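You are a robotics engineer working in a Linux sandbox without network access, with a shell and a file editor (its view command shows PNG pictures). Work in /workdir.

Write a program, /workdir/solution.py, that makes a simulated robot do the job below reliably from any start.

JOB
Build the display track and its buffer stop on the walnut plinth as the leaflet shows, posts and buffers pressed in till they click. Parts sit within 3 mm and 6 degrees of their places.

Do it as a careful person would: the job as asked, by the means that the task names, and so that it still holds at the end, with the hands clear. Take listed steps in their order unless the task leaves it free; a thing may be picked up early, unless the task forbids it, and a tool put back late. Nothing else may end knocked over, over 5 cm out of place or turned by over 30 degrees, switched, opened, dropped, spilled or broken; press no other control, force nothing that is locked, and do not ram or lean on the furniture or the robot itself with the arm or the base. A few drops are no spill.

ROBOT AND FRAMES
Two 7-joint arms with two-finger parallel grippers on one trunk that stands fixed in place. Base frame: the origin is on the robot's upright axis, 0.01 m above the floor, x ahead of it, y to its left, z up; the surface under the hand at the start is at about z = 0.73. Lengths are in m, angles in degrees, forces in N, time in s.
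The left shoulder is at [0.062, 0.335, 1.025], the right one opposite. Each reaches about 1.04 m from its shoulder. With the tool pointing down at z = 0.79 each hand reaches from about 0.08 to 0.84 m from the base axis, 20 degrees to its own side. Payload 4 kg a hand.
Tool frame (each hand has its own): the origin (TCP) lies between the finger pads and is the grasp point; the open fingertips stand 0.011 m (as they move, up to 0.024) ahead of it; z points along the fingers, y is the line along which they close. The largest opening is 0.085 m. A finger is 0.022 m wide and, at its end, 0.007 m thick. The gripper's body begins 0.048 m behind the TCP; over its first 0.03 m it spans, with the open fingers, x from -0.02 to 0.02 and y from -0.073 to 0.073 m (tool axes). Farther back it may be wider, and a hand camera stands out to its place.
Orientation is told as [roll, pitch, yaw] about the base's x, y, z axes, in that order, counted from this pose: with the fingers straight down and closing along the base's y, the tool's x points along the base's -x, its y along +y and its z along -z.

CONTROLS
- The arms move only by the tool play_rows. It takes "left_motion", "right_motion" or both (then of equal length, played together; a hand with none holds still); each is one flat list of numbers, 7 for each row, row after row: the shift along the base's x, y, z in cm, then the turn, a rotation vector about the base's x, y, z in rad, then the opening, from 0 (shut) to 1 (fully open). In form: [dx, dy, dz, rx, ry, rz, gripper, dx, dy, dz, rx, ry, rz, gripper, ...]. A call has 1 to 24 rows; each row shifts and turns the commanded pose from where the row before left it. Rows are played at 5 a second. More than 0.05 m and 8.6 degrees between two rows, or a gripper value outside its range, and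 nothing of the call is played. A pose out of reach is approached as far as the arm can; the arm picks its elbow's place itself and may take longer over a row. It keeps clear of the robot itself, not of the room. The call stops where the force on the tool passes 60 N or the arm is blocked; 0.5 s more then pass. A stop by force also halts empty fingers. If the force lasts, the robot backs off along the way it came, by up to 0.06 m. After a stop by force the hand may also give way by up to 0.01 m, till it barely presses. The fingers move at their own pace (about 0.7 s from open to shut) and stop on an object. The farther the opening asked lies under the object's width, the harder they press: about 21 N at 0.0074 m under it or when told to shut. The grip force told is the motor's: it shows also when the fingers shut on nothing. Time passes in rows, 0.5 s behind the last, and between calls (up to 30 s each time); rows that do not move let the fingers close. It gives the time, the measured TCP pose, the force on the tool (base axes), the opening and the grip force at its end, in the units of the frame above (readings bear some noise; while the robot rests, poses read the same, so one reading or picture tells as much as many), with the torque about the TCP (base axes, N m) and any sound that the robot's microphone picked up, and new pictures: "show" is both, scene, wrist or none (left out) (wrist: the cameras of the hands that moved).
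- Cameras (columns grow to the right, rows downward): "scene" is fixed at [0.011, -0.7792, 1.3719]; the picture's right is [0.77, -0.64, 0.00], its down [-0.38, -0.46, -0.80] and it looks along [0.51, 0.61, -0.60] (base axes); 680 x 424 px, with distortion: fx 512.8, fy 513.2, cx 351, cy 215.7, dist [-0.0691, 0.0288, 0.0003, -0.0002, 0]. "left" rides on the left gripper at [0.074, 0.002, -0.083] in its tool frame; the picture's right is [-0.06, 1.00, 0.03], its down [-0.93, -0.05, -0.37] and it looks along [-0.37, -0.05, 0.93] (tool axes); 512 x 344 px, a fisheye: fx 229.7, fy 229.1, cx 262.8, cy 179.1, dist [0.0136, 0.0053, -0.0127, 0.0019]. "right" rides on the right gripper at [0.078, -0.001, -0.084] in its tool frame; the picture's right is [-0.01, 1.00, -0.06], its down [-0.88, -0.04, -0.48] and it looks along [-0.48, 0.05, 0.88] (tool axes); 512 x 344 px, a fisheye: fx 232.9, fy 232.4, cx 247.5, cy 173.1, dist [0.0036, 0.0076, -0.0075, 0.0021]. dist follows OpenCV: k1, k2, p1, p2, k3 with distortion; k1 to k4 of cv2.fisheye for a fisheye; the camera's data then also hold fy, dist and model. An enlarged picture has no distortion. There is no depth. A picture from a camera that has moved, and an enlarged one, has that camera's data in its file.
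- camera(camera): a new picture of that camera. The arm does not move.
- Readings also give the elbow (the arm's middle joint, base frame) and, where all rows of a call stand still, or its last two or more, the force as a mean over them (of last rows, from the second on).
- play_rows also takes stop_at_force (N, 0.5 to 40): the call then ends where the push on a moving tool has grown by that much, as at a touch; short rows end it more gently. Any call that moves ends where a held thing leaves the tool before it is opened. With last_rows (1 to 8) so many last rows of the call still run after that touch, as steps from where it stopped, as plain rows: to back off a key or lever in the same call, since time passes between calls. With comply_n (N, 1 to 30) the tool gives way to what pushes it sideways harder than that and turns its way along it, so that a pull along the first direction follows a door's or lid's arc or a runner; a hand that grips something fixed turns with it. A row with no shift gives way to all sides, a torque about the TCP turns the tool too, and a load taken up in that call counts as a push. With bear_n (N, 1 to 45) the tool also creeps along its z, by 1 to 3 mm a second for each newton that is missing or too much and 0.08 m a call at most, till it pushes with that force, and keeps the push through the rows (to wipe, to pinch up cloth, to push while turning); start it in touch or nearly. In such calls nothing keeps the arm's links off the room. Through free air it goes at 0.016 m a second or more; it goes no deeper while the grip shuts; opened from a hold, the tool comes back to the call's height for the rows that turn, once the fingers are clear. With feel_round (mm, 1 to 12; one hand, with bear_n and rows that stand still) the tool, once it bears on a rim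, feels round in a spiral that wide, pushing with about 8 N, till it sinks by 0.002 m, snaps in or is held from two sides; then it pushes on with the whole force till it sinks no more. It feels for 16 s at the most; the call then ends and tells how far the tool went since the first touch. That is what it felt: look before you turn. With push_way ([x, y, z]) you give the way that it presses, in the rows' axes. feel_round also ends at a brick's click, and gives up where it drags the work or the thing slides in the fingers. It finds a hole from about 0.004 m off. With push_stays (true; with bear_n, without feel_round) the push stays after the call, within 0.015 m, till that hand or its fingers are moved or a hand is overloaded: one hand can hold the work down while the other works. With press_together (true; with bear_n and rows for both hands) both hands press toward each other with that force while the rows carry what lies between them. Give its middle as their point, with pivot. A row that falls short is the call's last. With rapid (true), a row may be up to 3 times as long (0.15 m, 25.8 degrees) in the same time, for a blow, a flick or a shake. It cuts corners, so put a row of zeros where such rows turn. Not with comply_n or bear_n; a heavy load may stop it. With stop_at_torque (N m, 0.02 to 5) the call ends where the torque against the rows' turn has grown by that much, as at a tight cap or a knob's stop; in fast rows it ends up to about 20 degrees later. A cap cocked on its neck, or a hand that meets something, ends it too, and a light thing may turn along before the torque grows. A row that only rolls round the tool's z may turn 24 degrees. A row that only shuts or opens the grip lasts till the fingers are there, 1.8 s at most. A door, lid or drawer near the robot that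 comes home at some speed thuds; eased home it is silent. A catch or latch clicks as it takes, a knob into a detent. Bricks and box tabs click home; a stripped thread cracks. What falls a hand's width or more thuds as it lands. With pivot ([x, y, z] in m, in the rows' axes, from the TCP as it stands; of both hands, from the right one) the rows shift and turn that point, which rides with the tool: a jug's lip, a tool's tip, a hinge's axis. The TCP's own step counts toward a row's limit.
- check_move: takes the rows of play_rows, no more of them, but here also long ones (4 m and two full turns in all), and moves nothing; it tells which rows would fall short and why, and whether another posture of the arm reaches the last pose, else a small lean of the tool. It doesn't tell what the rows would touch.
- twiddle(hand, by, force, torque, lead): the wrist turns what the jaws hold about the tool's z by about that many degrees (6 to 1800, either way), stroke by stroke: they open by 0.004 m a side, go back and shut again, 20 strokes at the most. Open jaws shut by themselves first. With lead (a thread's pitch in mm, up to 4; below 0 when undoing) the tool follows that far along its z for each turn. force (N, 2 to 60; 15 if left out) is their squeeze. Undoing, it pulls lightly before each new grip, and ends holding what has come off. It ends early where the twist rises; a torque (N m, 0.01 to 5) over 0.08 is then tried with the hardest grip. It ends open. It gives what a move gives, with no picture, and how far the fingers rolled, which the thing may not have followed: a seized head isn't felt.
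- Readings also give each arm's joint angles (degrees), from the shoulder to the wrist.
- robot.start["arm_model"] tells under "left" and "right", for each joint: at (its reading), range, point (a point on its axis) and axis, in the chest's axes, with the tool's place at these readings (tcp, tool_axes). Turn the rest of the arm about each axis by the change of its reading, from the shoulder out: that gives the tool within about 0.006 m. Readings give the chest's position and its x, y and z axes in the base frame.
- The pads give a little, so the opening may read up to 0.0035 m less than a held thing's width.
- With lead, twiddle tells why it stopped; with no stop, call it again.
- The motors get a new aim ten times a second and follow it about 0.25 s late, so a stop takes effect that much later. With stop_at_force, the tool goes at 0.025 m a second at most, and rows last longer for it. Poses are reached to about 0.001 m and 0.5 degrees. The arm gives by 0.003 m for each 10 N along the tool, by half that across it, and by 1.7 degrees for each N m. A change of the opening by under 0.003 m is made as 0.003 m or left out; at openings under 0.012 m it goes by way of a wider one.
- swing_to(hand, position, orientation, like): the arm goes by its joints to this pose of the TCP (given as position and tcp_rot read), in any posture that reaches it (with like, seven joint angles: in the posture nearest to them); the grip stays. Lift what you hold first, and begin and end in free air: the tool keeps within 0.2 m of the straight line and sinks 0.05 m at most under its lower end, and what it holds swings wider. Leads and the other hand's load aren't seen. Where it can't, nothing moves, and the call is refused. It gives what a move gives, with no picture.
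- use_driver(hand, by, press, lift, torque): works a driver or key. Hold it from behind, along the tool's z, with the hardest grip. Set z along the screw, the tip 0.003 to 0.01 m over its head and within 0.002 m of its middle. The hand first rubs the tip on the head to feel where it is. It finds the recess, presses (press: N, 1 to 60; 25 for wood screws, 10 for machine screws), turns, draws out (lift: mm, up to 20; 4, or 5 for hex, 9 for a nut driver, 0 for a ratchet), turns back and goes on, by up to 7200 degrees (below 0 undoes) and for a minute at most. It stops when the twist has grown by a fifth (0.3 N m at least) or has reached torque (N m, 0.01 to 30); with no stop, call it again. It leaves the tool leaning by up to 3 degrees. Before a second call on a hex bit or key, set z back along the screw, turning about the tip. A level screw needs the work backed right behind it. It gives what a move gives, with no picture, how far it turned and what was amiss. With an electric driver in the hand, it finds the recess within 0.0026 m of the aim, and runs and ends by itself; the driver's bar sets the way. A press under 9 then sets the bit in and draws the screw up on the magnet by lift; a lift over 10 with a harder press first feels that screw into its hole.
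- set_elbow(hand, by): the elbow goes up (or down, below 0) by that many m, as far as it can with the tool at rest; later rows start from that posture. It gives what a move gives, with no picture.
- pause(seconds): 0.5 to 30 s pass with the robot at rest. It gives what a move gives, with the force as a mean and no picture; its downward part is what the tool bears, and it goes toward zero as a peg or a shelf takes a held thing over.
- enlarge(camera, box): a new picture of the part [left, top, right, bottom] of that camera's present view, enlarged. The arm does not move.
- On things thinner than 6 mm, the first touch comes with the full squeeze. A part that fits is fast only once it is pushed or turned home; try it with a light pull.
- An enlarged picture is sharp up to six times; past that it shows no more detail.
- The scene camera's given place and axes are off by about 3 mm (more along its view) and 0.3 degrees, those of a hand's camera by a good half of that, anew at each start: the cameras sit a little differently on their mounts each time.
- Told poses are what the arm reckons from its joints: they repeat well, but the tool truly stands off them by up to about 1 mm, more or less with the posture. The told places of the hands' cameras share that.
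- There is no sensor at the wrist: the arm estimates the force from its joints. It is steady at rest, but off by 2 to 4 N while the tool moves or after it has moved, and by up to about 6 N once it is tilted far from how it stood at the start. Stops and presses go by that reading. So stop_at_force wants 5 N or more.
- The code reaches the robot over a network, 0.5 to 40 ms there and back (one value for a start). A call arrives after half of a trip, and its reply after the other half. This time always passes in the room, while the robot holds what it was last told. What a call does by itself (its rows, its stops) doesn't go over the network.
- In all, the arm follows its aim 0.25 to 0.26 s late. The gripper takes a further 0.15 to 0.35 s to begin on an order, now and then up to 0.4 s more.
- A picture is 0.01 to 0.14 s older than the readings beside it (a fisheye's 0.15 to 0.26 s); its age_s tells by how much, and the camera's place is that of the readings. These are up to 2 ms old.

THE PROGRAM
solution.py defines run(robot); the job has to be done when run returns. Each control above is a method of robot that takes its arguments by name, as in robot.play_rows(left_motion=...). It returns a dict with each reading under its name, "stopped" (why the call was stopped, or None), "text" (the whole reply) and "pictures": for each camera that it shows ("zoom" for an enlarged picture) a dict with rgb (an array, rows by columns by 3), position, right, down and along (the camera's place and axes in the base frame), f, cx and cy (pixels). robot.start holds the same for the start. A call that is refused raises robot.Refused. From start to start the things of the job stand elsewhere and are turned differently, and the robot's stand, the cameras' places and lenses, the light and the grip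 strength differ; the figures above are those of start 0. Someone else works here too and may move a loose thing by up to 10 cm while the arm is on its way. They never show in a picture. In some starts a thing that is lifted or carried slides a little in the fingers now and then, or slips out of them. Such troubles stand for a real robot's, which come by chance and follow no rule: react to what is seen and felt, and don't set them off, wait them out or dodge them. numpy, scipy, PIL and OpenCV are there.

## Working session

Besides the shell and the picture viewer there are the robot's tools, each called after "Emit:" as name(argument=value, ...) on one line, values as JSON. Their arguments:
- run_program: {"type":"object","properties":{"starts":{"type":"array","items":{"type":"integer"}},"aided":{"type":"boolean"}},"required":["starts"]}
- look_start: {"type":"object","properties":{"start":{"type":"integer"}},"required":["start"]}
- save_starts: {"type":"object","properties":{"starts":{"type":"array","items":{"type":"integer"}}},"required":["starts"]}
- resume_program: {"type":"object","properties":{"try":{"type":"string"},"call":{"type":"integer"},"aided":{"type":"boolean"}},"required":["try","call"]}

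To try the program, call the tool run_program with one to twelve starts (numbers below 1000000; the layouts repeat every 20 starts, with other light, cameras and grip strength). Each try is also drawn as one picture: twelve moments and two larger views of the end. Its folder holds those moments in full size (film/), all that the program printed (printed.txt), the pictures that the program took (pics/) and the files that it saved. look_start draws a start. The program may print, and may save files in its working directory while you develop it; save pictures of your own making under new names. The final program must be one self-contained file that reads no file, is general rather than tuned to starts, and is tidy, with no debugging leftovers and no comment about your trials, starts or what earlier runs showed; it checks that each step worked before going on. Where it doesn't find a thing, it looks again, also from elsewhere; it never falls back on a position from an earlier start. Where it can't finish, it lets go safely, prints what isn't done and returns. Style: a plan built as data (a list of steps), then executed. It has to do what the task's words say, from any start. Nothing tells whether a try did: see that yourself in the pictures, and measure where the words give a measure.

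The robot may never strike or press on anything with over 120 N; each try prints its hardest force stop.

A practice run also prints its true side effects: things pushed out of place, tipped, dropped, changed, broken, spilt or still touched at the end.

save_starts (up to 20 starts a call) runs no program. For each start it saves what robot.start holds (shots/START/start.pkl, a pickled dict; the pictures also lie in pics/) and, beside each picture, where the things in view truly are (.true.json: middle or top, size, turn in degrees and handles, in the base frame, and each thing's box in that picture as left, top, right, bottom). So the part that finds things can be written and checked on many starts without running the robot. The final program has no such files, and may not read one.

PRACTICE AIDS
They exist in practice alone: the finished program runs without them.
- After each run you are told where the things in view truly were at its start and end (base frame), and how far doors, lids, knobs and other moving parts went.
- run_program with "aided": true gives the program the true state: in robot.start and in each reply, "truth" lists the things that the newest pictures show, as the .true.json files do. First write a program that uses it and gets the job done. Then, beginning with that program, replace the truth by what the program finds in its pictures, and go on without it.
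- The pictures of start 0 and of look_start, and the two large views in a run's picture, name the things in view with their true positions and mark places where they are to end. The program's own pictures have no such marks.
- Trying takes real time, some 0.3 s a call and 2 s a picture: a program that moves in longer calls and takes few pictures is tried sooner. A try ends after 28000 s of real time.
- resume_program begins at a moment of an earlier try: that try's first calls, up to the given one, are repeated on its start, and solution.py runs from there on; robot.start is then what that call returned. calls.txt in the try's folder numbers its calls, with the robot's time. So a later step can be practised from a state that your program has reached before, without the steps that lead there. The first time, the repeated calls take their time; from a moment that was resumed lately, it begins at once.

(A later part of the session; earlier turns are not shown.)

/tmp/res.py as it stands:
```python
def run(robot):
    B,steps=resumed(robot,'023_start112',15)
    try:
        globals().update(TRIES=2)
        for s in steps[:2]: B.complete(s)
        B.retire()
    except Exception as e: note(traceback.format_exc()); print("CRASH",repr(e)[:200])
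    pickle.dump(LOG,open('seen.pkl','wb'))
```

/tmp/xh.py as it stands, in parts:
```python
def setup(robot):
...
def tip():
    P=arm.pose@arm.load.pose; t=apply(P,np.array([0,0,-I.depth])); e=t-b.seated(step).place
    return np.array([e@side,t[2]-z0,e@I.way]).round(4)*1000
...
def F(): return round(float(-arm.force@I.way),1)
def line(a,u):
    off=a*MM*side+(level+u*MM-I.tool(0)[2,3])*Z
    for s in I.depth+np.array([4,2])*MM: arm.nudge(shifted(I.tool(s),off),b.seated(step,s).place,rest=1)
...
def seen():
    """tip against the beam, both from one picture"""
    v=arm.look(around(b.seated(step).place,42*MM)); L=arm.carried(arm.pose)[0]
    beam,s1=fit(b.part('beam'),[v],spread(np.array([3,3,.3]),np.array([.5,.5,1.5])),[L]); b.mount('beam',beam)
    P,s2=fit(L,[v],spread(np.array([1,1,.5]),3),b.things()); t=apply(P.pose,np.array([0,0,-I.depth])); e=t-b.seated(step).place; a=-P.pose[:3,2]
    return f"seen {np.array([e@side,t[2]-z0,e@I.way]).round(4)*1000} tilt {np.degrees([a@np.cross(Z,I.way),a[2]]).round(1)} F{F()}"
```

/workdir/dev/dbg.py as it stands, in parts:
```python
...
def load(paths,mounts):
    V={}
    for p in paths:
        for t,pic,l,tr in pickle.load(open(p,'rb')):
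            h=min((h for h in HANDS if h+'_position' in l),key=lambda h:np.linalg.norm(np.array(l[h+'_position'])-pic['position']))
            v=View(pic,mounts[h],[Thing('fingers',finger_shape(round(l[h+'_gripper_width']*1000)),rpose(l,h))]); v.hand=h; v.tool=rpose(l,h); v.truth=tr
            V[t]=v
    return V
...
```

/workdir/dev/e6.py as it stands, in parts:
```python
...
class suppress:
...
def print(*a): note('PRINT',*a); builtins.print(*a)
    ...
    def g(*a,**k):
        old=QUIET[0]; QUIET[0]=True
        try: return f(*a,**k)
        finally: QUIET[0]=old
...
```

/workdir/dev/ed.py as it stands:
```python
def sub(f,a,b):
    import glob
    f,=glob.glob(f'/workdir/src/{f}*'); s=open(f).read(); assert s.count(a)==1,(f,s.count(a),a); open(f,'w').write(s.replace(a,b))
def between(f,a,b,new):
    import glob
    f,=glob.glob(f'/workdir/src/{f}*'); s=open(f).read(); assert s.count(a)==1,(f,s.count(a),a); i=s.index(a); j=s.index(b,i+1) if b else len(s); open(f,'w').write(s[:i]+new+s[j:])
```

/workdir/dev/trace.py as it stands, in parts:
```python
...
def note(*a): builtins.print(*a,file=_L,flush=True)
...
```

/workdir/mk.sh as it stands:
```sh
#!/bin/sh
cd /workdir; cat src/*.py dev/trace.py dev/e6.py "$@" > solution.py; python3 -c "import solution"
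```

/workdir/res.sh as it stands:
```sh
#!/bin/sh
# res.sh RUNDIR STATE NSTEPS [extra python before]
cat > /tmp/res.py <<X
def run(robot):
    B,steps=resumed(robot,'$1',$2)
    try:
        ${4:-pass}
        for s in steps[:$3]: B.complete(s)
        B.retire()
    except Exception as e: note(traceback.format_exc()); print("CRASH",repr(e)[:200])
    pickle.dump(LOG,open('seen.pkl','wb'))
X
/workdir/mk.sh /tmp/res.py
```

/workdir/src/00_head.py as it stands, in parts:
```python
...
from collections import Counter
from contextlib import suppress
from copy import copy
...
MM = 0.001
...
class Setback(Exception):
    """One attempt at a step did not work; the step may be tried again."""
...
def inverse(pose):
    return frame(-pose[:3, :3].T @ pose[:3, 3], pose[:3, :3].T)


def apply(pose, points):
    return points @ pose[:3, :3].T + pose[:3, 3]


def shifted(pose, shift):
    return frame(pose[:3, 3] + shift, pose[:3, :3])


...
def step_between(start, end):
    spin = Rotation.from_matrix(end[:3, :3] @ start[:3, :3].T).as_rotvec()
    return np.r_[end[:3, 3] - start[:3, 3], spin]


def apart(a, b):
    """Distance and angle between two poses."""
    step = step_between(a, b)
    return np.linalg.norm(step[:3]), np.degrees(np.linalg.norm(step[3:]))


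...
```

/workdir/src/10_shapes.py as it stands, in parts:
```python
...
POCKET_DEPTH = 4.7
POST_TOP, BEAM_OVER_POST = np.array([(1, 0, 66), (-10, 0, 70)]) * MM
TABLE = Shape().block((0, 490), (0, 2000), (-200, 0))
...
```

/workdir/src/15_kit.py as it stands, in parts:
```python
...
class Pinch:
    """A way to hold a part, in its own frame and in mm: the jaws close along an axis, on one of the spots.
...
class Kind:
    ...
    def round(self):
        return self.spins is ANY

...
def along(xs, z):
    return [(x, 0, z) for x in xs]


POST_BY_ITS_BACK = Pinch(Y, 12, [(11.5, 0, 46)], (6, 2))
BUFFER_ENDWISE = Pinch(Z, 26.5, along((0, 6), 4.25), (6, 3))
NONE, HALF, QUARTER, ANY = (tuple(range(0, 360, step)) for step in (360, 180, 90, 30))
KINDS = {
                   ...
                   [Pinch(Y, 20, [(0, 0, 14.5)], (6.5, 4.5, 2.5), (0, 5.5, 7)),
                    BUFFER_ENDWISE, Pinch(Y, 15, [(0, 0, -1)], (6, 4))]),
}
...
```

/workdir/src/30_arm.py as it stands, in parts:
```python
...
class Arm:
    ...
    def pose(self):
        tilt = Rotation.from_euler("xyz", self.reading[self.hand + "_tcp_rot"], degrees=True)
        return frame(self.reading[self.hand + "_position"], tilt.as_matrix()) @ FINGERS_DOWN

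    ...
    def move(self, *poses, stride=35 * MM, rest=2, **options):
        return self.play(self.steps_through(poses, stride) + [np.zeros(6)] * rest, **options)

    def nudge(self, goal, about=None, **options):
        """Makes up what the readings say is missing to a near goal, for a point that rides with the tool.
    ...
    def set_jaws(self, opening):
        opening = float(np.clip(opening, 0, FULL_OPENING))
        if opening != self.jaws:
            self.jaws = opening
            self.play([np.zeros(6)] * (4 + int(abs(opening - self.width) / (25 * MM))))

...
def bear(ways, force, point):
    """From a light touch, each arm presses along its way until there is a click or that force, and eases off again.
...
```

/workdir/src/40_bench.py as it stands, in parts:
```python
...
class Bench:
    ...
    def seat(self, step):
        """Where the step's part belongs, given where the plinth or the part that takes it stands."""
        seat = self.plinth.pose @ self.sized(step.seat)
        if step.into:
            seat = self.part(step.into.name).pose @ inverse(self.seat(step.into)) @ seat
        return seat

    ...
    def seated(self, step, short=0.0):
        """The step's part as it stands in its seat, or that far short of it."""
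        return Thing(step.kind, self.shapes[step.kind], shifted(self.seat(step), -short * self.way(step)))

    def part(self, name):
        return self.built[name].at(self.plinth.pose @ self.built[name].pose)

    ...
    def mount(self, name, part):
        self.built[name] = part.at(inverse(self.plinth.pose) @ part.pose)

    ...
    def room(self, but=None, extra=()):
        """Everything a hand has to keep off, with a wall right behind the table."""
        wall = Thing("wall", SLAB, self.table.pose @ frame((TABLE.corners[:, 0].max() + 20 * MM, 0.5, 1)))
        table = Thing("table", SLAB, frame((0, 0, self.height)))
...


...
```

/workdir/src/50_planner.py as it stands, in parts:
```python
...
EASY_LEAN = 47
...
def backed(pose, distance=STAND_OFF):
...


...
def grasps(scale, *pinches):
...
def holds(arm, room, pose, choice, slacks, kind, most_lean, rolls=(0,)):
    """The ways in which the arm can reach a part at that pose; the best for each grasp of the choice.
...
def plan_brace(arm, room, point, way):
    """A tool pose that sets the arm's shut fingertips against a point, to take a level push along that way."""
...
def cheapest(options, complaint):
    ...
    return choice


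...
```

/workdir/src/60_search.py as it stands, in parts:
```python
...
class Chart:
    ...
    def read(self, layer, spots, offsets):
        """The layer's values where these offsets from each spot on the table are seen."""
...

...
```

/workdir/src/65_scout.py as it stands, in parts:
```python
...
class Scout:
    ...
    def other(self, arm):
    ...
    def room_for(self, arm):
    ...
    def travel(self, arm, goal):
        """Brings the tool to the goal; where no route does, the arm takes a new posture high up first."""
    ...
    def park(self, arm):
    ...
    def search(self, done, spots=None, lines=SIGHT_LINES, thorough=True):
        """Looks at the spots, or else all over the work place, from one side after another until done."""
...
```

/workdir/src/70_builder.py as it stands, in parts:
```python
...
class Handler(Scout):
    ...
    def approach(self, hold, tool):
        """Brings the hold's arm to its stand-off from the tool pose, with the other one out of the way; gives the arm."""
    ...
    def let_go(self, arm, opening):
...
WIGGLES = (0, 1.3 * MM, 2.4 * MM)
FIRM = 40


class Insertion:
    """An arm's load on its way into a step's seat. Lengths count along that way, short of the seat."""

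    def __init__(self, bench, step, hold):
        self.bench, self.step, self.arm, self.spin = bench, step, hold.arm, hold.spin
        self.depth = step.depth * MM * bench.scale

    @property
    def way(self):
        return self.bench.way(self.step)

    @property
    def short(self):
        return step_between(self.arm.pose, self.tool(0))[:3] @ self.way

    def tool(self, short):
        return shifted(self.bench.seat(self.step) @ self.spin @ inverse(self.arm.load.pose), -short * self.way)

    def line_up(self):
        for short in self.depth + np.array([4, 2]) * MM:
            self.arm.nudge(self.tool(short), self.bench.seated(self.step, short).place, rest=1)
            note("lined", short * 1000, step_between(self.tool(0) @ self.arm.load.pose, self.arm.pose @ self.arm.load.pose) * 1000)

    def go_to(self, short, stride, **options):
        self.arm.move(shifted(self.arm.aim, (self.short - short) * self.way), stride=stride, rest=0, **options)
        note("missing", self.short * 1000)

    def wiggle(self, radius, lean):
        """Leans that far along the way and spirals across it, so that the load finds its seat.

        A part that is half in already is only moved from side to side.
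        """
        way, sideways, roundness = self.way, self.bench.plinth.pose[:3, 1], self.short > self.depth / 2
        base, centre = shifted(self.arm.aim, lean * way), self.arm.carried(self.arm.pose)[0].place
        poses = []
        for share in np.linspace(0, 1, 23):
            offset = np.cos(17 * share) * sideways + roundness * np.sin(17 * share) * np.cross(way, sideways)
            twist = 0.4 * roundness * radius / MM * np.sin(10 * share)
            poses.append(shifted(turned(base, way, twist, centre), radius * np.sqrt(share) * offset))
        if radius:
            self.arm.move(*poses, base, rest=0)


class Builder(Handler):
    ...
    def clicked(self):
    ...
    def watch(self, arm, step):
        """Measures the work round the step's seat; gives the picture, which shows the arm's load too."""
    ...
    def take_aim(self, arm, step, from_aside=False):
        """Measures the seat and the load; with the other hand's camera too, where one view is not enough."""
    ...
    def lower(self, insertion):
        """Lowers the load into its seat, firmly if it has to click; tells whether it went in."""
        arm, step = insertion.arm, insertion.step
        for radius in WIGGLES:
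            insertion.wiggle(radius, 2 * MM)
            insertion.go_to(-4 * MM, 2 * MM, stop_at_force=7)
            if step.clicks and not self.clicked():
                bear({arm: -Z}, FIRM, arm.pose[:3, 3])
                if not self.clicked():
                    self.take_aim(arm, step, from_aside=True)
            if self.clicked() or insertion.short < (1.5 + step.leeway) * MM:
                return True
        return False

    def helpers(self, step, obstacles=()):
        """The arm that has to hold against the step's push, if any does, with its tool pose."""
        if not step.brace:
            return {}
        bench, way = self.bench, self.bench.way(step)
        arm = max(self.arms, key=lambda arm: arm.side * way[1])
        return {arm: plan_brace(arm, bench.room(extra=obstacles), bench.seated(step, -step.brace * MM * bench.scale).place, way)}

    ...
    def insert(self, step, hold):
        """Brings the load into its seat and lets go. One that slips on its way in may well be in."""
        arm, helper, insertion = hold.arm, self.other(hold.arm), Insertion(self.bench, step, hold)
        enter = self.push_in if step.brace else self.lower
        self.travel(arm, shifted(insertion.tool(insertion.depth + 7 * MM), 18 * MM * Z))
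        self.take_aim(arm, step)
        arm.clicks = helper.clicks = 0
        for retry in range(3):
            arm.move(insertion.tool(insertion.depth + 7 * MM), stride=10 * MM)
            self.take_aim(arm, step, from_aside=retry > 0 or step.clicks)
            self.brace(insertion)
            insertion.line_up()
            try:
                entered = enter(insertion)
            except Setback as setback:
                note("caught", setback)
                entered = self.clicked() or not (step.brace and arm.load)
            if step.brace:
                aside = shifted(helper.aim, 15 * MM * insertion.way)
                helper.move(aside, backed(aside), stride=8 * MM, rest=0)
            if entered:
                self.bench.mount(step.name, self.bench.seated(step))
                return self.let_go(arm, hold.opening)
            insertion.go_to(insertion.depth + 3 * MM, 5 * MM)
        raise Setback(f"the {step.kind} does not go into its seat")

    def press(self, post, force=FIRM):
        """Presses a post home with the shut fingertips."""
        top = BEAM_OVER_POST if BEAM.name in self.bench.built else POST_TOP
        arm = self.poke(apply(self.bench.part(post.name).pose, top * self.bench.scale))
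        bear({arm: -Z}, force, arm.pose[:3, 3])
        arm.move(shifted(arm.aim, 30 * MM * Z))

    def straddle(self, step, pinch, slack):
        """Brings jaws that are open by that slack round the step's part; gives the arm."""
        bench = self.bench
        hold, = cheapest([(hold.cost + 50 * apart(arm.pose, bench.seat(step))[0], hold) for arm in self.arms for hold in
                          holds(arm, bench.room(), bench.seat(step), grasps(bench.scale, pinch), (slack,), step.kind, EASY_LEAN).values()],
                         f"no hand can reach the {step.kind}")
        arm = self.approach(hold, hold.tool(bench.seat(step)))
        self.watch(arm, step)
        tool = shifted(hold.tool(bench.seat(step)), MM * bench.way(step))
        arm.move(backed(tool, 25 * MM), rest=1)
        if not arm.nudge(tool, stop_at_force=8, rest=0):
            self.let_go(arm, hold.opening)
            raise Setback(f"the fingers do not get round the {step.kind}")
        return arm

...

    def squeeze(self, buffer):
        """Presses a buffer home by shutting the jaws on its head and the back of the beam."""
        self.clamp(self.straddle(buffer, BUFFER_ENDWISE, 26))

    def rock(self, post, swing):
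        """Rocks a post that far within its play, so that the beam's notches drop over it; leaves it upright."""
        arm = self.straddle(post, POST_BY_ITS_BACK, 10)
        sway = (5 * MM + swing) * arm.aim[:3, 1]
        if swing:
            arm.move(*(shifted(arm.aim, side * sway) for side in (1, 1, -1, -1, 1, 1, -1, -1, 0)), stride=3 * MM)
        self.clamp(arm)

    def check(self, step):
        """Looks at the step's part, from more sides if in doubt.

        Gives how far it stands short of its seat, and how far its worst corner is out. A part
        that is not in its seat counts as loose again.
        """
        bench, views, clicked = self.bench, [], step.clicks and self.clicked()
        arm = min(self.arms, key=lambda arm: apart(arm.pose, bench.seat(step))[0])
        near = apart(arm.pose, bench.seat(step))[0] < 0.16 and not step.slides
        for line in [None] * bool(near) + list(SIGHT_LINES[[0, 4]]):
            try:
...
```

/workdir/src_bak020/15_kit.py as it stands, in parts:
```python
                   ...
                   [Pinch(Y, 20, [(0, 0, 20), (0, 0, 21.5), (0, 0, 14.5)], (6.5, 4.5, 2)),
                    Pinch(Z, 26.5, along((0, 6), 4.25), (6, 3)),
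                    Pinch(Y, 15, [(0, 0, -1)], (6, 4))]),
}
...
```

```bash
cd /workdir && cat > dev/curve.py <<'E'
import sys,glob,re,numpy as np
V=lambda s:np.array(s.split(),float)
for d in sorted(sum((glob.glob(f'/workdir/runs/{a}*') for a in sys.argv[1:]),[])):
    L=open(d+'/trace.txt').read().split('\n'); step=''; out=[]; g={}
    for i,l in enumerate(L):
        if l.startswith('STEP'): step=l[5:13]
        if not step.startswith('buffer'): continue
        if l.startswith(('peg in','STEP','seen')):
            if len(g)>1: print(d[-12:],step,'from',round(p,1),' '.join(out[:22]))
            out=[]; g={}
            if l.startswith('peg'): p=float(l.split()[2])
        if l.startswith('bear'):
            h=L[i-1].split()[2]; g[h]=V(re.search(r'\[(.*?)\]',l)[1]); F=V(re.search(r'F\[(.*?)\]',L[i-1])[1])
            if len(g)>1 and (h==list(g)[1] or 'snap' in L[i-1]):
                a,c=g.values(); s=-np.sign(F[1])*(1 if h==list(g)[1] else -1); out.append(f"{abs(F[1]):.0f}:{p+s*(c-a)[1]:.1f}"+'*'*('snap' in L[i-1]))
E
python3 dev/curve.py 026 027 028 029 030 031 032_start116 032_start117 032_start118 032_start119 032_start120
```

```text
029_start109 buffer 1 from 2.3 6:2.8 8:4.0 10:4.8 13:5.4 10:9.2*
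029_start109 buffer 2 from 1.5 6:2.2 9:2.6 12:2.4 16:2.6 15:5.3 17:6.0 20:6.5 20:6.7 22:6.9 26:7.7 23:8.3 29:9.3*
030_start110 buffer 2 from 3.5 6:3.5 9:4.0 9:4.2 12:5.3 14:5.6 15:5.9 16:6.3 19:6.8 20:7.2 22:7.9 22:10.3*
031_start112 buffer 2 from 1.9 10:0.2 11:1.5 12:1.7 15:1.8 18:2.0 21:3.1 22:3.5 25:4.1 26:4.4 28:4.8 26:8.2*
032_start116 buffer 1 from 1.5 7:0.9 9:1.0 11:1.2 14:1.5 15:1.7 17:1.9 19:3.0 21:3.3 23:3.9 25:4.5 27:4.6 27:4.6 26:4.9 26:5.4 29:7.7* 1:4.4 1:4.4 2:4.3 3:4.7 2:4.3 3:4.4 4:4.4
032_start116 buffer 2 from 1.4 8:0.4 10:0.6 13:1.0 13:3.1 14:3.9 17:4.9 19:4.7 19:6.6 20:7.1 20:10.6 24:12.8 26:12.9 29:12.9 30:13.1 30:13.4 30:13.2 30:13.5 31:13.4 0:-10.9
032_start116 buffer 2 from 4.4 9:4.5 12:4.7 14:4.7 18:5.0 19:4.9 22:5.2 24:5.1 27:5.3 30:5.5 31:5.2 31:5.4 32:5.3 32:5.4 33:5.4 33:5.5 33:5.5
032_start117 buffer 1 from 1.5 9:0.6 11:0.3 12:1.7 16:1.6 17:1.9 20:1.5 21:3.1 22:2.9 24:3.3 26:3.7 26:3.8 27:3.9 27:3.3 27:3.4 28:3.5 1:3.7
032_start117 buffer 1 from 3.6 8:2.7 10:2.8 12:2.7 14:3.3 16:3.2 19:3.4 20:3.0 23:3.3 24:3.3 26:3.3 27:3.3 27:3.4 27:3.1 28:3.5 2:4.0
032_start118 buffer 1 from 2.6 6:4.0 8:4.7 9:5.7 7:6.4* 0:1.5 0:3.8 1:3.9 1:3.8 2:3.8 3:3.9 4:4.0 4:3.9 4:3.9 4:3.9 5:3.9
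032_start118 buffer 2 from 1.8 7:2.1 10:2.6 11:3.9 14:4.3 17:5.3 18:5.7 17:8.5* 1:0.6 1:3.0 1:3.2 1:3.1 3:3.2 3:3.2 4:3.3 4:3.3 5:3.3 5:3.3
032_start119 buffer 1 from 3.5 4:3.6 5:4.2 8:5.3 8:8.7*
032_start119 buffer 2 from 4.4 4:6.1 5:6.7 4:9.9*
032_start120 buffer 1 from 2.1 6:3.6 7:4.2 10:4.9 11:5.7 13:7.1 13:8.6 19:10.4*
032_start120 buffer 2 from 3.6 7:3.6 9:4.4 10:5.3 8:8.3*
```

```bash
cd /workdir && python3 - <<'E'
import pickle,re,glob
for d in ['023_start109','023_start110','023_start112']+[f'032_start{n}' for n in range(115,121)]:
    st,S=pickle.load(open(f'runs/{d}/states.pkl','rb')); t=open(f'runs/{d}/trace.txt').read()
    tb=t[t.index('STEP buffer 1'):]
    g=re.findall(r' ([lr]) n.* w(1[89]|2[01])\.\d g([\d.]+)',tb)[5]
    posts=[re.search(r'F\[(.*?)\]',l)[1].split()[2] for l in t[:t.index('STEP beam')].split('\n') if 'snap' in l]
    print(d,round(S[-1]['plinth'][2],3),g,'posts',posts,[re.sub(r'.*\] ','',l)[:44] for l in tb.split('\n') if l.startswith('PLAN buffer') and 'STOP' not in l][:2])
E
awk '/^STEP post 1/{f=1} /^STEP beam/{f=0} f' runs/032_start117/trace.txt | grep -B1 "^missing\|^bear" | grep -v "^--" | sed 's/.*-> //; s/ w.*|//; s/  */ /g' | grep -v "^bear" | cut -c1-60 | paste - - - | head -24
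```

```text
023_start109 1.017 ('r', '19', '54.1') posts ['24.4', '22.1'] ['right lean 11 c4 -> right lean 0 c0  ', 'right lean 11 c5 -> right lean 0 c1  ']
023_start110 0.958 ('r', '18', '28.9') posts ['12.5', '8.4'] ['left lean 10 c4 -> left lean 0 c0  ']
023_start112 0.947 ('r', '18', '35.6') posts ['26.2', '23.6'] ['right lean 4 c2 -> right lean 15 c7  ']
032_start115 0.933 ('r', '18', '25.5') posts ['17.1', '11.4'] ['left lean 4 c5 -> left lean 15 c14  ', 'left lean 20 c25 -> left lean 30 c28  ']
032_start116 0.952 ('l', '18', '33.4') posts ['19.4', '21.3'] ['left lean 4 c12 -> left lean 15 c10  ', 'left lean 11 c7 -> left lean 0 c8  ']
032_start117 0.927 ('r', '19', '0.1') posts ['26.4', '25.2'] ['left lean 4 c10 -> left lean 15 c10  ', 'left lean 4 c10 -> left lean 15 c10  ']
032_start118 0.946 ('l', '18', '30.6') posts ['16.2', '11.8'] ['left lean 11 c11 -> left lean 0 c7  ', 'left lean 5 c9 -> left lean 15 c10  ']
032_start119 1.011 ('l', '19', '95.4') posts ['6.7', '7.'] ['left lean 4 c14 -> left lean 15 c29  ', 'left lean 5 c5 -> left lean 15 c19  ']
032_start120 1.052 ('l', '20', '25.4') posts ['12.', '10.7'] ['left lean 4 c13 -> left lean 15 c16  ', 'left lean 19 c33 -> left lean 30 c27  ']
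[641.3 5.2 822.6] F[-1.7 -1.1 -1.3] stopped in row 6 (right 	missing 7.675064801700088	[641.3 5.2 822.6] F[-2.3 -1.5 0.9] 
[641.3 5.2 822.6] F[-3. -2. 3.9] 	[641.4 5.2 822.6] F[-3.8 -2.4 6.5] 	[641.2 5.2 822.3] F[-4.2 -2.7 9.1] 
[641.4 5.3 822.2] F[-5.7 -3. 11.6] 	[641.1 5. 822. ] F[-4.6 -2.3 13.7] 	[641.4 5.2 821.8] F[-5.9 -3.2 16.9] 
[641.4 5.5 821.2] F[-4.3 -4.4 17.2] 	[641.4 5.4 821. ] F[-5.2 -4.1 20.2] 	[641.3 5.4 820.8] F[-4.9 -4.6 21.1] 
[641.5 5.2 820.1] F[-5.7 -5. 23.2] 	[641.6 5.3 820.1] F[-6.5 -5.5 26.2] 	[641.7 5.4 817.5] F[-4.9 -5. 23.9] 
[641.4 5.6 815.5] F[-4.9 -4.7 26.4] heard: snap	[546. -17.8 827.9] F[ 2.1 -2.2 0.2] stopped in row 5 (right 	missing 8.248646664072169
[546. -17.8 827.9] F[ 1.3 -2.8 2.8] 	[546.1 -17.7 827.9] F[ 0.6 -3.5 6. ] 	[546.1 -17.7 827.9] F[-0.3 -4.2 9.2] 
[546. -18. 827.7] F[-0.5 -5.9 12.3] 	[546.4 -17.9 826.2] F[ 0. -4.1 13.2] 	[546.4 -17.9 826.2] F[-0.6 -4.5 15.1] 
[546.4 -17.8 825.7] F[-1.2 -4.6 18.1] 	[546.1 -17.9 825.1] F[-0.9 -5.1 20.2] 	[546.1 -17.9 825.1] F[-1.4 -5.7 22.8] 
[546.1 -17.5 824.4] F[-2. -6. 25.] 	[546.2 -17.5 824.4] F[-2.7 -6.6 27.4] 	[546.4 -17.7 820.5] F[-3.4 -5.7 25.2] heard: snap
```

```bash
cd /workdir && cat > /tmp/x.py <<'E'
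def run(robot):
    setup(robot); note('X',seen())
    for a,u in [(0,0),(0,1),(0,-1),(1,0),(-1,0)]:
        line(a,u); I.go_to(4*MM,MM,stop_at_force=6); s=seen(); note('X',(a,u),tip(),s)
        if tip()[2]>.8: break
    for f in (10,16,22):
        bear({o:-I.way,arm:I.way},f,b.seated(step).place); s=seen(); note('X bear',f,tip(),s)
        if B.clicked(): return note('X click')
        if tip()[2]>2.8: break
    arm.set_jaws(arm.width+5*MM); note('X open',seen())
    for t in (1,3,10,30):
        robot.pause(seconds=t); note('X wait',t,seen())
CASE=('032_start117',14)
E
./mk.sh /tmp/xh.py /tmp/x.py
```

```text
(no output)
```

Emit:
resume_program(try="032_start117", call=475)

```text
start 117: the program ran to its end; ended at 802 s after 91 calls; force stops 0; side effects: tk post1 is still touched; tk beam is still touched; picture: runs/040_start117/film.png
truly, at the start (base frame, m): walnut track plinth middle [0.563, 0.113, 0.752], turned -76.0 degrees; oak sleeper middle [0.631, 0.367, 0.75], turned 85.0 degrees; oak sleeper middle [0.402, 0.36, 0.75], turned 99.0 degrees; oak sleeper middle [0.495, -0.133, 0.75], turned -155.0 degrees; oak sleeper middle [0.513, 0.414, 0.75], turned -178.0 degrees; oak sleeper middle [0.51, 0.314, 0.75], turned -82.0 degrees; oak sleeper middle [0.63, 0.538, 0.75], turned -9.0 degrees; black rail middle [0.432, 0.05, 0.756], turned -76.0 degrees; black rail middle [0.466, 0.059, 0.756], turned -76.0 degrees; red stop beam middle [0.41, 0.462, 0.749], turned 86.0 degrees; brass stop lantern middle [0.82, -0.099, 0.76], turned -66.0 degrees; buffer stop post middle [0.671, -0.154, 0.784], turned 84.0 degrees; buffer stop post middle [0.723, -0.16, 0.784], turned 84.0 degrees; black buffer middle [0.47, -0.184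, 0.75], turned -88.0 degrees; black buffer middle [0.832, -0.151, 0.75], turned 34.0 degrees; grooved rail holder middle [0.449, 0.055, 0.748], turned -76.0 degrees
truly, at the end (base frame, m): walnut track plinth middle [0.563, 0.107, 0.752], turned -77.0 degrees; oak sleeper middle [0.58, 0.034, 0.764], turned -77.0 degrees; oak sleeper middle [0.534, 0.235, 0.764], turned -77.0 degrees; oak sleeper middle [0.571, 0.074, 0.764], turned -77.0 degrees; oak sleeper middle [0.553, 0.154, 0.764], turned 103.0 degrees; oak sleeper middle [0.543, 0.195, 0.764], turned -77.0 degrees; oak sleeper middle [0.562, 0.114, 0.764], turned 103.0 degrees; black rail middle [0.525, 0.124, 0.774], turned -77.0 degrees; black rail middle [0.59, 0.14, 0.774], turned -77.0 degrees; red stop beam middle [0.589, -0.005, 0.816], turned -167.0 degrees; brass stop lantern middle [0.82, -0.099, 0.76], turned -66.0 degrees; buffer stop post middle [0.639, -0.004, 0.788], turned -77.0 degrees; buffer stop post middle [0.544, -0.025, 0.788], turned -77.0 degrees; black buffer middle [0.613, 0.016, 0.817], turned -153.0 degrees; black buffer middle [0.832, -0.151, 0.75], turned 34.0 degrees; grooved rail holder middle [0.449, 0.054, 0.748], turned -77.0 degrees
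```

```bash
cd /workdir && grep "^X" $(ls -d runs/0* | tail -1)/trace.txt | sed 's/  */ /g' | cut -c1-200
```

```text
X own [-1.1 -0.8 -7.5] [-0.2 -0.1] grip 64.9
X both [-0.9 -2.5 -8.3] [-0.3 -3. ]
X seen [-0.7 -2.5 -8.4] tilt [-0.2 -3.5] F1.2
X (0, 0) [ 0.1 -0.5 0.7] seen [ 0.4 -0.4 0.5] tilt [ 0.3 -0.4] F5.3
X (0, 1) [ 0.6 -0. 0.9] seen [0.3 0. 0.8] tilt [ 0.5 -0.5] F6.3
X bear 10 [ 0.3 -0.2 2.4] seen [ 0.3 -0.1 2.2] tilt [ 0.2 -0.4] F4.8
X bear 16 [-0.1 -0.3 4. ] seen [ 0. -0.2 3.9] tilt [ 0.5 -0.2] F4.0
X open seen [-0.5 1. 6.8] tilt [-1.1 0.1] F1.0
X wait 1 seen [-0.6 1. 6.8] tilt [-1.5 0.2] F1.0
X wait 3 seen [-0.2 0.9 6.9] tilt [-0.4 -0.3] F1.0
X wait 10 seen [-0.2 1. 6.8] tilt [-0.4 -0.1] F1.0
X wait 30 seen [-0.1 1.1 6.7] tilt [-0. 0.3] F1.0
```

```bash
cd /workdir; for r in 024 025 026 027 028; do echo $r; grep -h "^X\|^peg" runs/${r}_*/trace.txt | sed 's/  */ /g' | cut -c1-170 | tail -7; done
```

```text
024
X 6.4
X back 6.4 [1. 4.8 0.3]
X back 6.4 [ 1.6 3.2 -0.9]
X back 6.5 [ 1. 1.7 -0.5]
X open 0.0185 [ 1.2 1. -0.5]
X open 0.0213 [ 1.2 0.9 -0.6]
X open 0.0265 [ 1.1 1.1 -0.6]
025
X back 4.6 -6.8
X back 4.5 -5.9
X back 4.5 -4.2
X back 4.5 -4.4
X truth eased [('p beam', [0.544, -0.238, 0.82], -180.0, 89), ('buffer', [0.574, -0.22, 0.82], -176.0, 89), ('buffer', [0.376, -0.306, 0.747], 86.0, 79)]
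X truth open [('p beam', [0.544, -0.238, 0.82], -180.0, 88), ('buffer', [0.571, -0.298, 0.753], 130.0, 180), ('buffer', [0.376, -0.306, 0.747], 86.0, 79)]
X truth up [('p beam', [0.544, -0.238, 0.82], -180.0, 88), ('buffer', [0.571, -0.298, 0.753], 130.0, 180), ('buffer', [0.376, -0.306, 0.747], 86.0, 79)]
026
027
X holder cam stop 0 brace cam lower 60 J7 31.7 -59.8 every row is in reach
X holder cam stop 15 brace cam lower 30 J7 35.4 -77.7 every row is in reach
X holder cam stop 15 brace cam lower 45 J7 35.4 -67.1 every row is in reach
X holder cam stop 15 brace cam lower 60 J7 35.4 -60.0 every row is in reach
X holder cam stop 30 brace cam lower 30 J7 43.6 -76.8 every row is in reach
X holder cam stop 30 brace cam lower 45 J7 43.6 -67.5 every row is in reach
X holder cam stop 30 brace cam lower 60 J7 43.6 -59.4 every row is in reach
028
X stop 0 lower 60 tip -15 gap -13 
X stop 15 lower 30 tip 2 gap -20 stopped in row 23 (right hand): the force on the tool change
X stop 15 lower 45 tip -15 gap -8 
X stop 15 lower 60 tip -14 gap 4 
X stop 30 lower 30 tip -14 gap -3 
X stop 30 lower 45 tip -15 gap 4 
X stop 30 lower 60 tip -16 gap 4 
```

```bash
cd /workdir && awk '/^peg in 3.6/{f=1} f' runs/032_start117/trace.txt | awk '/^bear/{n=NR} {L[NR]=$0} /^PRINT/{for(i=n+9;i<n+30;i++)print L[i]; exit}' | sed 's/J7.*|/|/; s/  */ /g' | cut -c1-130; python3 dev/curve.py 032_start115 | cut -c1-200; python3 - <<'E'
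import re,glob
o=[]
for d in sorted(glob.glob('runs/01[0-9]_*')+glob.glob('runs/023_*')+glob.glob('runs/032_*')):
    try: t=open(d+'/trace.txt').read(); tp=t[t.index('STEP post 1'):t.index('STEP beam')]
    except Exception: continue
    g=max(map(float,re.findall(r' w1[01]\.\d g([\d.]+)',tp)),default=0)
    o.append(f"{d.split('start')[1]}:G{g:.0f}/F{max([float(re.search(r'F.(.*?)]',l)[1].split()[2]) for l in tp.split(chr(10)) if 'snap' in l],default=0):.0f}")
print(*o)
E
```

```text
 #595 t795 r n8 d[ -2.01 -53.34 22.86] -> [613.7 -77.6 843.1] F[ 0.8 -1.2 -0.5] w0.0 g42.7 | stops so far: 2
 #596 t796 l n1 d[-0.82 4.01 -0.1 ] -> [609.7 39.6 834.1] F[ 0.6 -1.2 -0.9] w18.0 g64.5 | stops so far: 2
missing 8.748230680537603
 #597 t797 l n3 d[-0.2 6.61 0.04] -> [609.2 46.6 833.8] F[ 0.1 -1.6 -0.6] w18.0 g64.3 | stops so far: 2
 fit204 work 0.18 moved [-0.37 -0.53 0.12] [-0.09 -0. 0.13]
 fit205 work 0.46 moved [-2.74 10.92 -0.1 ] [-0.31 -0.14 0.24]
 fit206 beam 0.46 moved [0.76 0.73 0.65] [-0.87 -0.51 -0.01]
 #600 t800 r n9 d[-142.51 51.92 125.75] -> [470.8 -26. 968.8] F[ 0.7 -1.2 -0.9] w0.0 g43.0 | stops so far: 2
 #601 t803 r n7 d[0. 0. 0.] -> [470.9 -26.1 968.6] F[ 0.8 -1.2 -0.9] w85.3 g0.1 | stops so far: 2
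 fit207 work 0.48 moved [-2.24 0.82 -1.43] [-0.62 0.53 -0.22]
 fit208 buffer 0.48 moved [-0.18 0.9 -0.2 ] [-2.73 -0.56 0.18]
 fit209 buffer 0.61 moved [-0.03 0.45 0.69] [-7.75 -1.56 0.11]
 fit210 buffer 0.65 moved [-0.03 0.39 0.81] [-8.49 -1.66 -0.24]
PRINT buffer 1: there is no room to hold against the push







032_start115 buffer 1 from 0.9 9:-0.7 11:0.3 12:0.5 14:1.2 16:1.3 17:1.4 20:1.5 19:2.5 21:2.9 24:3.3 24:5.2 24:7.5 24:11.0 26:13.5 28:13.7 28:13.8 29:13.7 30:13.7 29:14.0
032_start115 buffer 1 from 0.6 9:-1.1 12:-0.9 14:-0.7 16:-0.1 17:-0.0 18:0.5 18:3.0 17:5.8 19:7.3 21:7.2 23:7.5 22:7.5 22:7.9 2:8.4
032_start115 buffer 1 from 0.9 10:-1.4 13:-1.2 14:-1.3 14:0.3 16:0.1 18:0.5 16:1.7 18:4.8 19:4.4 22:5.0 20:12.4 24:14.6 27:15.9 29:16.3 31:15.7
032_start115 buffer 1 from 0.6 10:-0.8 12:-1.0 15:-1.1 14:0.5 17:0.8 18:1.2 15:3.3 17:4.8 19:4.8 22:4.9 22:6.1 23:6.3 2:5.6
100:G0/F19 103:G0/F7 104:G0/F15 106:G94/F19 107:G0/F1 109:G0/F24 110:G29/F12 111:G0/F23 112:G36/F26 113:G0/F19 114:G74/F22 115:G26/F17 116:G35/F21 117:G65/F26 118:G31/F16 119:G0/F7 120:G0/F12
```

```bash
cd /workdir
sed -n '/^def plan_poke/,/^def plan_scoop/p' src/50_planner.py; cat dev/ed.py
```

```text
def plan_poke(arms, room, point):
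    """An arm and a tool pose that set the shut fingertips on a point from above."""
    options = []
    for arm, yaw, lean in itertools.product(arms, range(0, 360, 30), (0, -15, 15, -30, 30)):
        tip = np.array([11 * MM * np.sign(lean), 0, fingertip(0)])
        tool = frame(point) @ turn(Z, yaw) @ turn(Y, -lean) @ FINGERS_DOWN @ frame(-tip)
        if room.gap(arm, shifted(tool, 5 * MM * Z), 0) > 3 * MM:
            options.append((abs(lean) + strain(arm, [tool, backed(tool)]) + 0.02 * apart(arm.pose, tool)[1]
                            + 20 * apart(arm.pose, tool)[0], arm, tool))
    return cheapest(options, "no hand can reach there")


def plan_brace(arm, room, point, way):
    """A tool pose that sets the arm's shut fingertips against a point, to take a level push along that way."""
    options, tip = [], np.array([11 * MM, 0, fingertip(0)])
    for yaw, lean, flip in itertools.product((0, -20, 20), (60, 52, 45), (180, 0)):
        tool = frame(point) @ turn(Z, heading(way) + yaw) @ turn(Y, lean) @ FINGERS_DOWN @ frame(-tip) @ turn(Z, flip)
        if room.gap(arm, shifted(tool, 12 * MM * way), 0) > 8 * MM:
            options.append((abs(yaw) - lean - flip / 18 + strain(arm, [tool, backed(tool)]), tool))
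    return cheapest(options, "there is no room to hold against the push")[0]


def plan_scoop(bench, arms, part):
def sub(f,a,b):
    import glob
    f,=glob.glob(f'/workdir/src/{f}*'); s=open(f).read(); assert s.count(a)==1,(f,s.count(a),a); open(f,'w').write(s.replace(a,b))
def between(f,a,b,new):
    import glob
    f,=glob.glob(f'/workdir/src/{f}*'); s=open(f).read(); assert s.count(a)==1,(f,s.count(a),a); i=s.index(a); j=s.index(b,i+1) if b else len(s); open(f,'w').write(s[:i]+new+s[j:])
```

```bash
cd /workdir && cp -r src src_bak040 && python3 - <<'E'
exec(open('dev/ed.py').read())
sub('00','from contextlib import suppress','from contextlib import contextmanager, suppress')
sub('70','''FIRM = 40
''','''FEELS = np.array([(0, 0), (0, 1.2), (0, -1.2), (1.2, 0.6), (-1.2, -0.6), (-1.2, 0.6), (1.2, -0.6)]) * MM
FIRM = 40
''')
between('70','    def line_up(self):','    def go_to(','''    @property
    def sideways(self):
        return self.bench.plinth.pose[:3, 1]

    def line_up(self, offset=0):
        for short in self.depth + np.array([4, 2]) * MM:
            self.arm.nudge(shifted(self.tool(short), offset), self.bench.seated(self.step, short).place, rest=1)
            note("lined", short * 1000, step_between(self.tool(0) @ self.arm.load.pose, self.arm.pose @ self.arm.load.pose) * 1000)

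''')
sub('70','''    def tool(self, short):
        return shifted(self.bench.seat(self.step) @ self.spin @ inverse(self.arm.load.pose), -short * self.way)

    @property
    def sideways(self):
        return self.bench.plinth.pose[:3, 1]
''','''    def tool(self, short):
        return shifted(self.bench.seat(self.step) @ self.spin @ inverse(self.arm.load.pose), -short * self.way)
''')
sub('70','''    @property
    def short(self):''','''    @property
    def sideways(self):
        return self.bench.plinth.pose[:3, 1]

    @property
    def short(self):''')
sub('70','self.way, self.bench.plinth.pose[:3, 1], self.short','self.way, self.sideways, self.short')
sub('70','''        arm, step = insertion.arm, insertion.step
        for radius in WIGGLES:''','''        arm, step = insertion.arm, insertion.step
        insertion.line_up()
        for radius in WIGGLES:''')
between('70','    def helpers(','    def press(','''    def helpers(self, step):
        """The arm that has to hold against the step's push, if any does, with its tool pose."""
        if not step.brace:
            return {}
        bench, way = self.bench, self.bench.way(step)
        arm = max(self.arms, key=lambda arm: arm.side * way[1])
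        return {arm: plan_brace(arm, bench.room(), bench.back(step), way)}

    @contextmanager
    def braced(self, arm, point, way):
        """Keeps the arm's shut fingertips at a point, to take a push along that way."""
        arm.set_jaws(0)
        tool = plan_brace(arm, self.room_for(arm), point, way)
        self.travel(arm, shifted(backed(tool, 20 * MM), 8 * MM * way))
        arm.move(shifted(tool, 8 * MM * way), stride=10 * MM)
        arm.nudge(shifted(tool, 0.5 * MM * way), stride=2 * MM, stop_at_force=8, rest=0)
        try:
            yield
        finally:
            aside = shifted(arm.aim, 15 * MM * way)
            arm.move(aside, backed(aside), stride=8 * MM, rest=0)

    def push_in(self, insertion):
        """Feels for the hole with a buffer's peg, and pushes ever harder against the other hand; tells whether it went in."""
        arm, helper, step = insertion.arm, self.other(insertion.arm), insertion.step
        level = insertion.tool(0)[2, 3]
        with self.braced(helper, self.bench.back(step), insertion.way):
            for aside, up in FEELS:
                insertion.line_up(aside * insertion.sideways + (level + up - insertion.tool(0)[2, 3]) * Z)
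                insertion.go_to(4 * MM, MM, stop_at_force=6)
                for force in (10, 18, FIRM):
                    bear({helper: -insertion.way, arm: insertion.way}, force, self.bench.seated(step).place)
                    if self.clicked():
                        return True
                    self.take_aim(arm, step)
                    note("peg in", (insertion.depth - insertion.short) * 1000)
                    if not insertion.has_begun:
                        break
                else:
                    return True
        return False

    def insert(self, step, hold):
        """Brings the load into its seat and lets go. One that slips on its way in may well be in."""
        arm, insertion = hold.arm, Insertion(self.bench, step, hold)
        enter = self.push_in if step.brace else self.lower
        self.travel(arm, shifted(insertion.tool(insertion.depth + 7 * MM), 18 * MM * Z))
        self.take_aim(arm, step)
        arm.clicks = self.other(arm).clicks = 0
        for retry in range(3):
            arm.move(insertion.tool(insertion.depth + 7 * MM), stride=10 * MM)
            self.take_aim(arm, step, from_aside=retry > 0 or step.clicks)
            try:
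                entered = retry and insertion.has_begun or enter(insertion)
            except Setback as setback:
                note("caught", setback)
                entered = self.clicked() or not arm.load or insertion.has_begun
            if entered:
                self.bench.mount(step.name, self.bench.seated(step))
                return self.let_go(arm, hold.opening)
            insertion.go_to(insertion.depth + 3 * MM, 5 * MM)
        raise Setback(f"the {step.kind} does not go into its seat")

''')
sub('70','''    def tool(self, short):''','''    @property
    def has_begun(self):
        return self.short < self.depth - 1.3 * MM

    def tool(self, short):''')
between('70','    def squeeze(','    def rock(','''    def squeeze(self, buffer):
        """Presses a buffer home between both hands' fingertips, on its head and on the back of the beam."""
        bench, way, (helper,) = self.bench, self.bench.way(buffer), self.helpers(buffer)
        arm, head = self.other(helper), apply(bench.part(buffer.name).pose, BUFFER_TOP * bench.scale)
        self.park(arm)
        with self.braced(helper, bench.back(buffer), way), self.braced(arm, head, -way):
            for force in (15, 30, FIRM + 8):
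                if not self.clicked():
                    bear({helper: -way, arm: way}, force, head)

''')
sub('10','POST_TOP, BEAM_OVER_POST = np.array([(1, 0, 66), (-10, 0, 70)]) * MM','POST_TOP, BEAM_OVER_POST, BUFFER_TOP = np.array([(1, 0, 66), (-10, 0, 70), (0, 0, 17.5)]) * MM')
sub('40','''    def part(self, name):''','''    def back(self, step):
        """The point behind the step's seat where its push is taken."""
        return self.seated(step, -step.brace * MM * self.scale).place

    def part(self, name):''')
# straddle/clamp/rock now serve the posts only
between('70','    def straddle(','    def squeeze(','')
between('70','    def rock(','    def check(','''    def rock(self, post, swing):
        """Rocks a post that far within its play, so that the beam's notches drop over it; leaves it upright."""
        bench, ways = self.bench, grasps(self.bench.scale, POST_BY_ITS_BACK)
        hold, = cheapest([(hold.cost + 50 * apart(arm.pose, bench.seat(post))[0], hold) for arm in self.arms
                          for hold in holds(arm, bench.room(), bench.seat(post), ways, (10,), post.kind, EASY_LEAN).values()],
                         "no hand can reach the post")
        arm = self.approach(hold, hold.tool(bench.seat(post)))
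        self.watch(arm, post)
        tool = shifted(hold.tool(bench.seat(post)), -MM * Z)
        arm.move(backed(tool, 25 * MM), rest=1)
        if arm.nudge(tool, stop_at_force=8, rest=0):
            sway = (5 * MM + swing) * arm.aim[:3, 1]
            if swing:
                arm.move(*(shifted(arm.aim, side * sway) for side in (1, 1, -1, -1, 1, 1, -1, -1, 0)), stride=3 * MM)
            arm.set_jaws(0)
        self.let_go(arm, hold.opening)

''')
sub('15','''BUFFER_ENDWISE = Pinch(Z, 26.5, along((0, 6), 4.25), (6, 3))
''','')
sub('15','''                    BUFFER_ENDWISE, Pinch(Y, 15''','''                    Pinch(Z, 26.5, along((0, 6), 4.25), (6, 3)),
                    Pinch(Y, 15''')
E
grep -n "BUFFER_ENDWISE\|def grasps" -A1 src/*.py | head; sed -n '/^def grasps/,/^def /p' src/50_planner.py | head -24; ./res.sh 032_start115 11 2
```

```text
src/50_planner.py:63:def grasps(scale, *pinches):
src/50_planner.py-64-    found = []
def grasps(scale, *pinches):
    found = []
    for rank, pinch in enumerate(pinches):
        forward = -Z if pinch.axis is not Z else -X
        base = frame(axes=np.column_stack([np.cross(pinch.axis, forward), pinch.axis, forward]))
        for spot, offset, pitch, flip, bite in itertools.product(pinch.spots, pinch.offsets, range(0, 360, 15), (0, 180), pinch.bites):
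            tool = frame(np.array(spot) * scale * MM) @ base @ turn(Y, pitch) @ frame(offset * MM * X) @ turn(Z, flip)
            width = pinch.width * scale * MM
            cost = 40 * rank + 0.5 * (np.linalg.norm(np.subtract(spot, pinch.spots[0])) + offset) + 2.5 * (pinch.bites[0] - bite)
            found.append(Grasp(backed(tool, fingertip(width) - bite * scale * MM), width, cost))
    return found


@dataclass(eq=False)
class Hold:
    """An arm with a grasp on a part, which is taken as spun about its axis, and how far the jaws may open."""
    arm: Arm
    grasp: Grasp
    spin: np.ndarray
    opening: float
    cost: float

    def tool(self, pose):
        return pose @ self.spin @ self.grasp.tool
```

```bash
cd /workdir && python3 - <<'E'
exec(open('dev/ed.py').read())
sub('70','entered = retry and insertion.has_begun or enter(insertion)','entered = enter(insertion)')
E
./res.sh 032_start115 11 2; cat br.sh
```

```text
#!/bin/sh
# br.sh RUN [from] : outline with presses summarised
awk -v p="${2:-STEP}" '$0~p{q=1} q' /workdir/runs/$1/trace.txt | python3 -c "
import sys,re
last=None;out=''
for l in sys.stdin:
    l=re.sub(r' +',' ',l.strip()).replace('[ ','[').replace(' ]',']')
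    if l.startswith('bear'): last=l.split(']')[0]+']'; continue
    if l.startswith('#'):
        if 'heard' in l: out+=' <'+l.split('heard: ')[1][:12]+' '+re.search(r'F\[.*?\]',l)[0]+'>'
        continue
    if last: out+=' '+last; last=None
    if l.startswith(('lined','check','missing','cal','leaflet','plinth','J ')): continue
    if l.startswith('fit'):
        a=l.split()
        if float(a[2])<${T:-.45}: out+=' [%s %s %s]'%tuple(a[:3])
        continue
    if l.startswith('seen'): l='('+l[l.index('short'):]+')'
    l=re.sub(r'(\d\d)\.\d*',r'\1',l); l=re.sub(r'(\.\d)\d+',r'\1',l); l=re.sub(r' cpu \d+| missing \{\}','',l)
    out+=('\n' if l.startswith('STEP') else ' | ')+l
print('\n'.join(x[:${W:-900}] for x in out.split('\n')))
"
```

Emit:
resume_program(try="032_start115", call=383)

```text
start 115: the program ran to its end; ended at 922 s after 396 calls; force stops 0; side effects: none; picture: runs/041_start115/film.png
truly, at the start (base frame, m): walnut track plinth middle [0.624, -0.014, 0.74], turned -82.0 degrees; oak sleeper middle [0.512, 0.261, 0.738], turned -107.0 degrees; oak sleeper middle [0.541, 0.314, 0.738], turned -74.0 degrees; oak sleeper middle [0.752, 0.383, 0.738], turned -177.0 degrees; oak sleeper middle [0.794, 0.214, 0.738], turned -101.0 degrees; oak sleeper middle [0.51, 0.382, 0.738], turned 144.0 degrees; oak sleeper middle [0.544, -0.4, 0.738], turned -88.0 degrees; black rail middle [0.49, -0.052, 0.745], turned -85.0 degrees; black rail middle [0.524, -0.042, 0.745], turned -85.0 degrees; red stop beam middle [0.662, 0.368, 0.737], turned 98.0 degrees; brass stop lantern middle [0.468, -0.239, 0.748], turned -154.0 degrees; buffer stop post middle [0.57, -0.256, 0.772], turned 100.0 degrees; buffer stop post middle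 [0.621, -0.247, 0.772], turned 100.0 degrees; black buffer middle [0.754, -0.432, 0.738], turned -34.0 degrees; black buffer middle [0.781, -0.258, 0.738], turned -47.0 degrees; grooved rail holder middle [0.507, -0.044, 0.736], turned -85.0 degrees
truly, at the end (base frame, m): walnut track plinth middle [0.629, -0.025, 0.74], turned -83.0 degrees; oak sleeper middle [0.613, 0.105, 0.752], turned -83.0 degrees; oak sleeper middle [0.623, 0.023, 0.752], turned 97.0 degrees; oak sleeper middle [0.618, 0.064, 0.752], turned 97.0 degrees; oak sleeper middle [0.638, -0.099, 0.752], turned -83.0 degrees; oak sleeper middle [0.633, -0.058, 0.752], turned -83.0 degrees; oak sleeper middle [0.628, -0.018, 0.752], turned -83.0 degrees; black rail middle [0.593, -0.003, 0.762], turned 97.0 degrees; black rail middle [0.659, 0.005, 0.762], turned 97.0 degrees; red stop beam middle [0.644, -0.141, 0.805], turned -174.0 degrees; brass stop lantern middle [0.468, -0.239, 0.748], turned -154.0 degrees; buffer stop post middle [0.597, -0.155, 0.776], turned -83.0 degrees; buffer stop post middle [0.693, -0.144, 0.776], turned -83.0 degrees; black buffer middle [0.506, 0.055, 0.738], turned -150.0 degrees; black buffer middle [0.781, -0.258, 0.738], turned -47.0 degrees; display track leaflet middle [0.824, -0.023, 0.859], turned -92.0 degrees
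buffer 1: the buffer does not go into its seat
buffer 1: there is no room to hold against the push
buffer 1: there is no room to hold against the push
buffer 1: there is no room to hold against the push
buffer 1: there is no room to hold against the push
buffer 1: there is no room to hold against the push
CRASH Setback('buffer 1 failed 6 times')
```

```bash
cd /workdir && W=110 ./br.sh 041_start115 | tail -40; python3 dev/curve.py 041
```

```text
STEP buffer 1 call 383 state 0 | PLAN buffer at [755 -430 738] up [0.9 -0. 0.1] right lean 4 c2 -> right lean 
STEP buffer 1 call 759 state 2 missing {'buffer': 1} | PRINT buffer 1: there is no room to hold against the pu
STEP buffer 1 call 764 state 3 missing {'buffer': 1} | PRINT buffer 1: there is no room to hold against the pu
STEP buffer 1 call 769 state 4 missing {'buffer': 1} | PRINT buffer 1: there is no room to hold against the pu
STEP buffer 1 call 774 state 5 missing {'buffer': 1} | PRINT buffer 1: there is no room to hold against the pu
STEP buffer 1 call 779 state 6 missing {'buffer': 1} | PRINT buffer 1: there is no room to hold against the puTraceback (most recent call last):
  File "/workdir/dev/curve.py", line 15, in <module>
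    a,c=g.values(); s=-np.sign(F[1])*(1 if h==list(g)[1] else -1); out.append(f"{abs(F[1]):.0f}:{p+s*(c-a)[1]:.1f}"+'*'*('snap' in L[i-1]))
                                                                                                 ^
NameError: name 'p' is not defined. Did you mean: 'np'?
```

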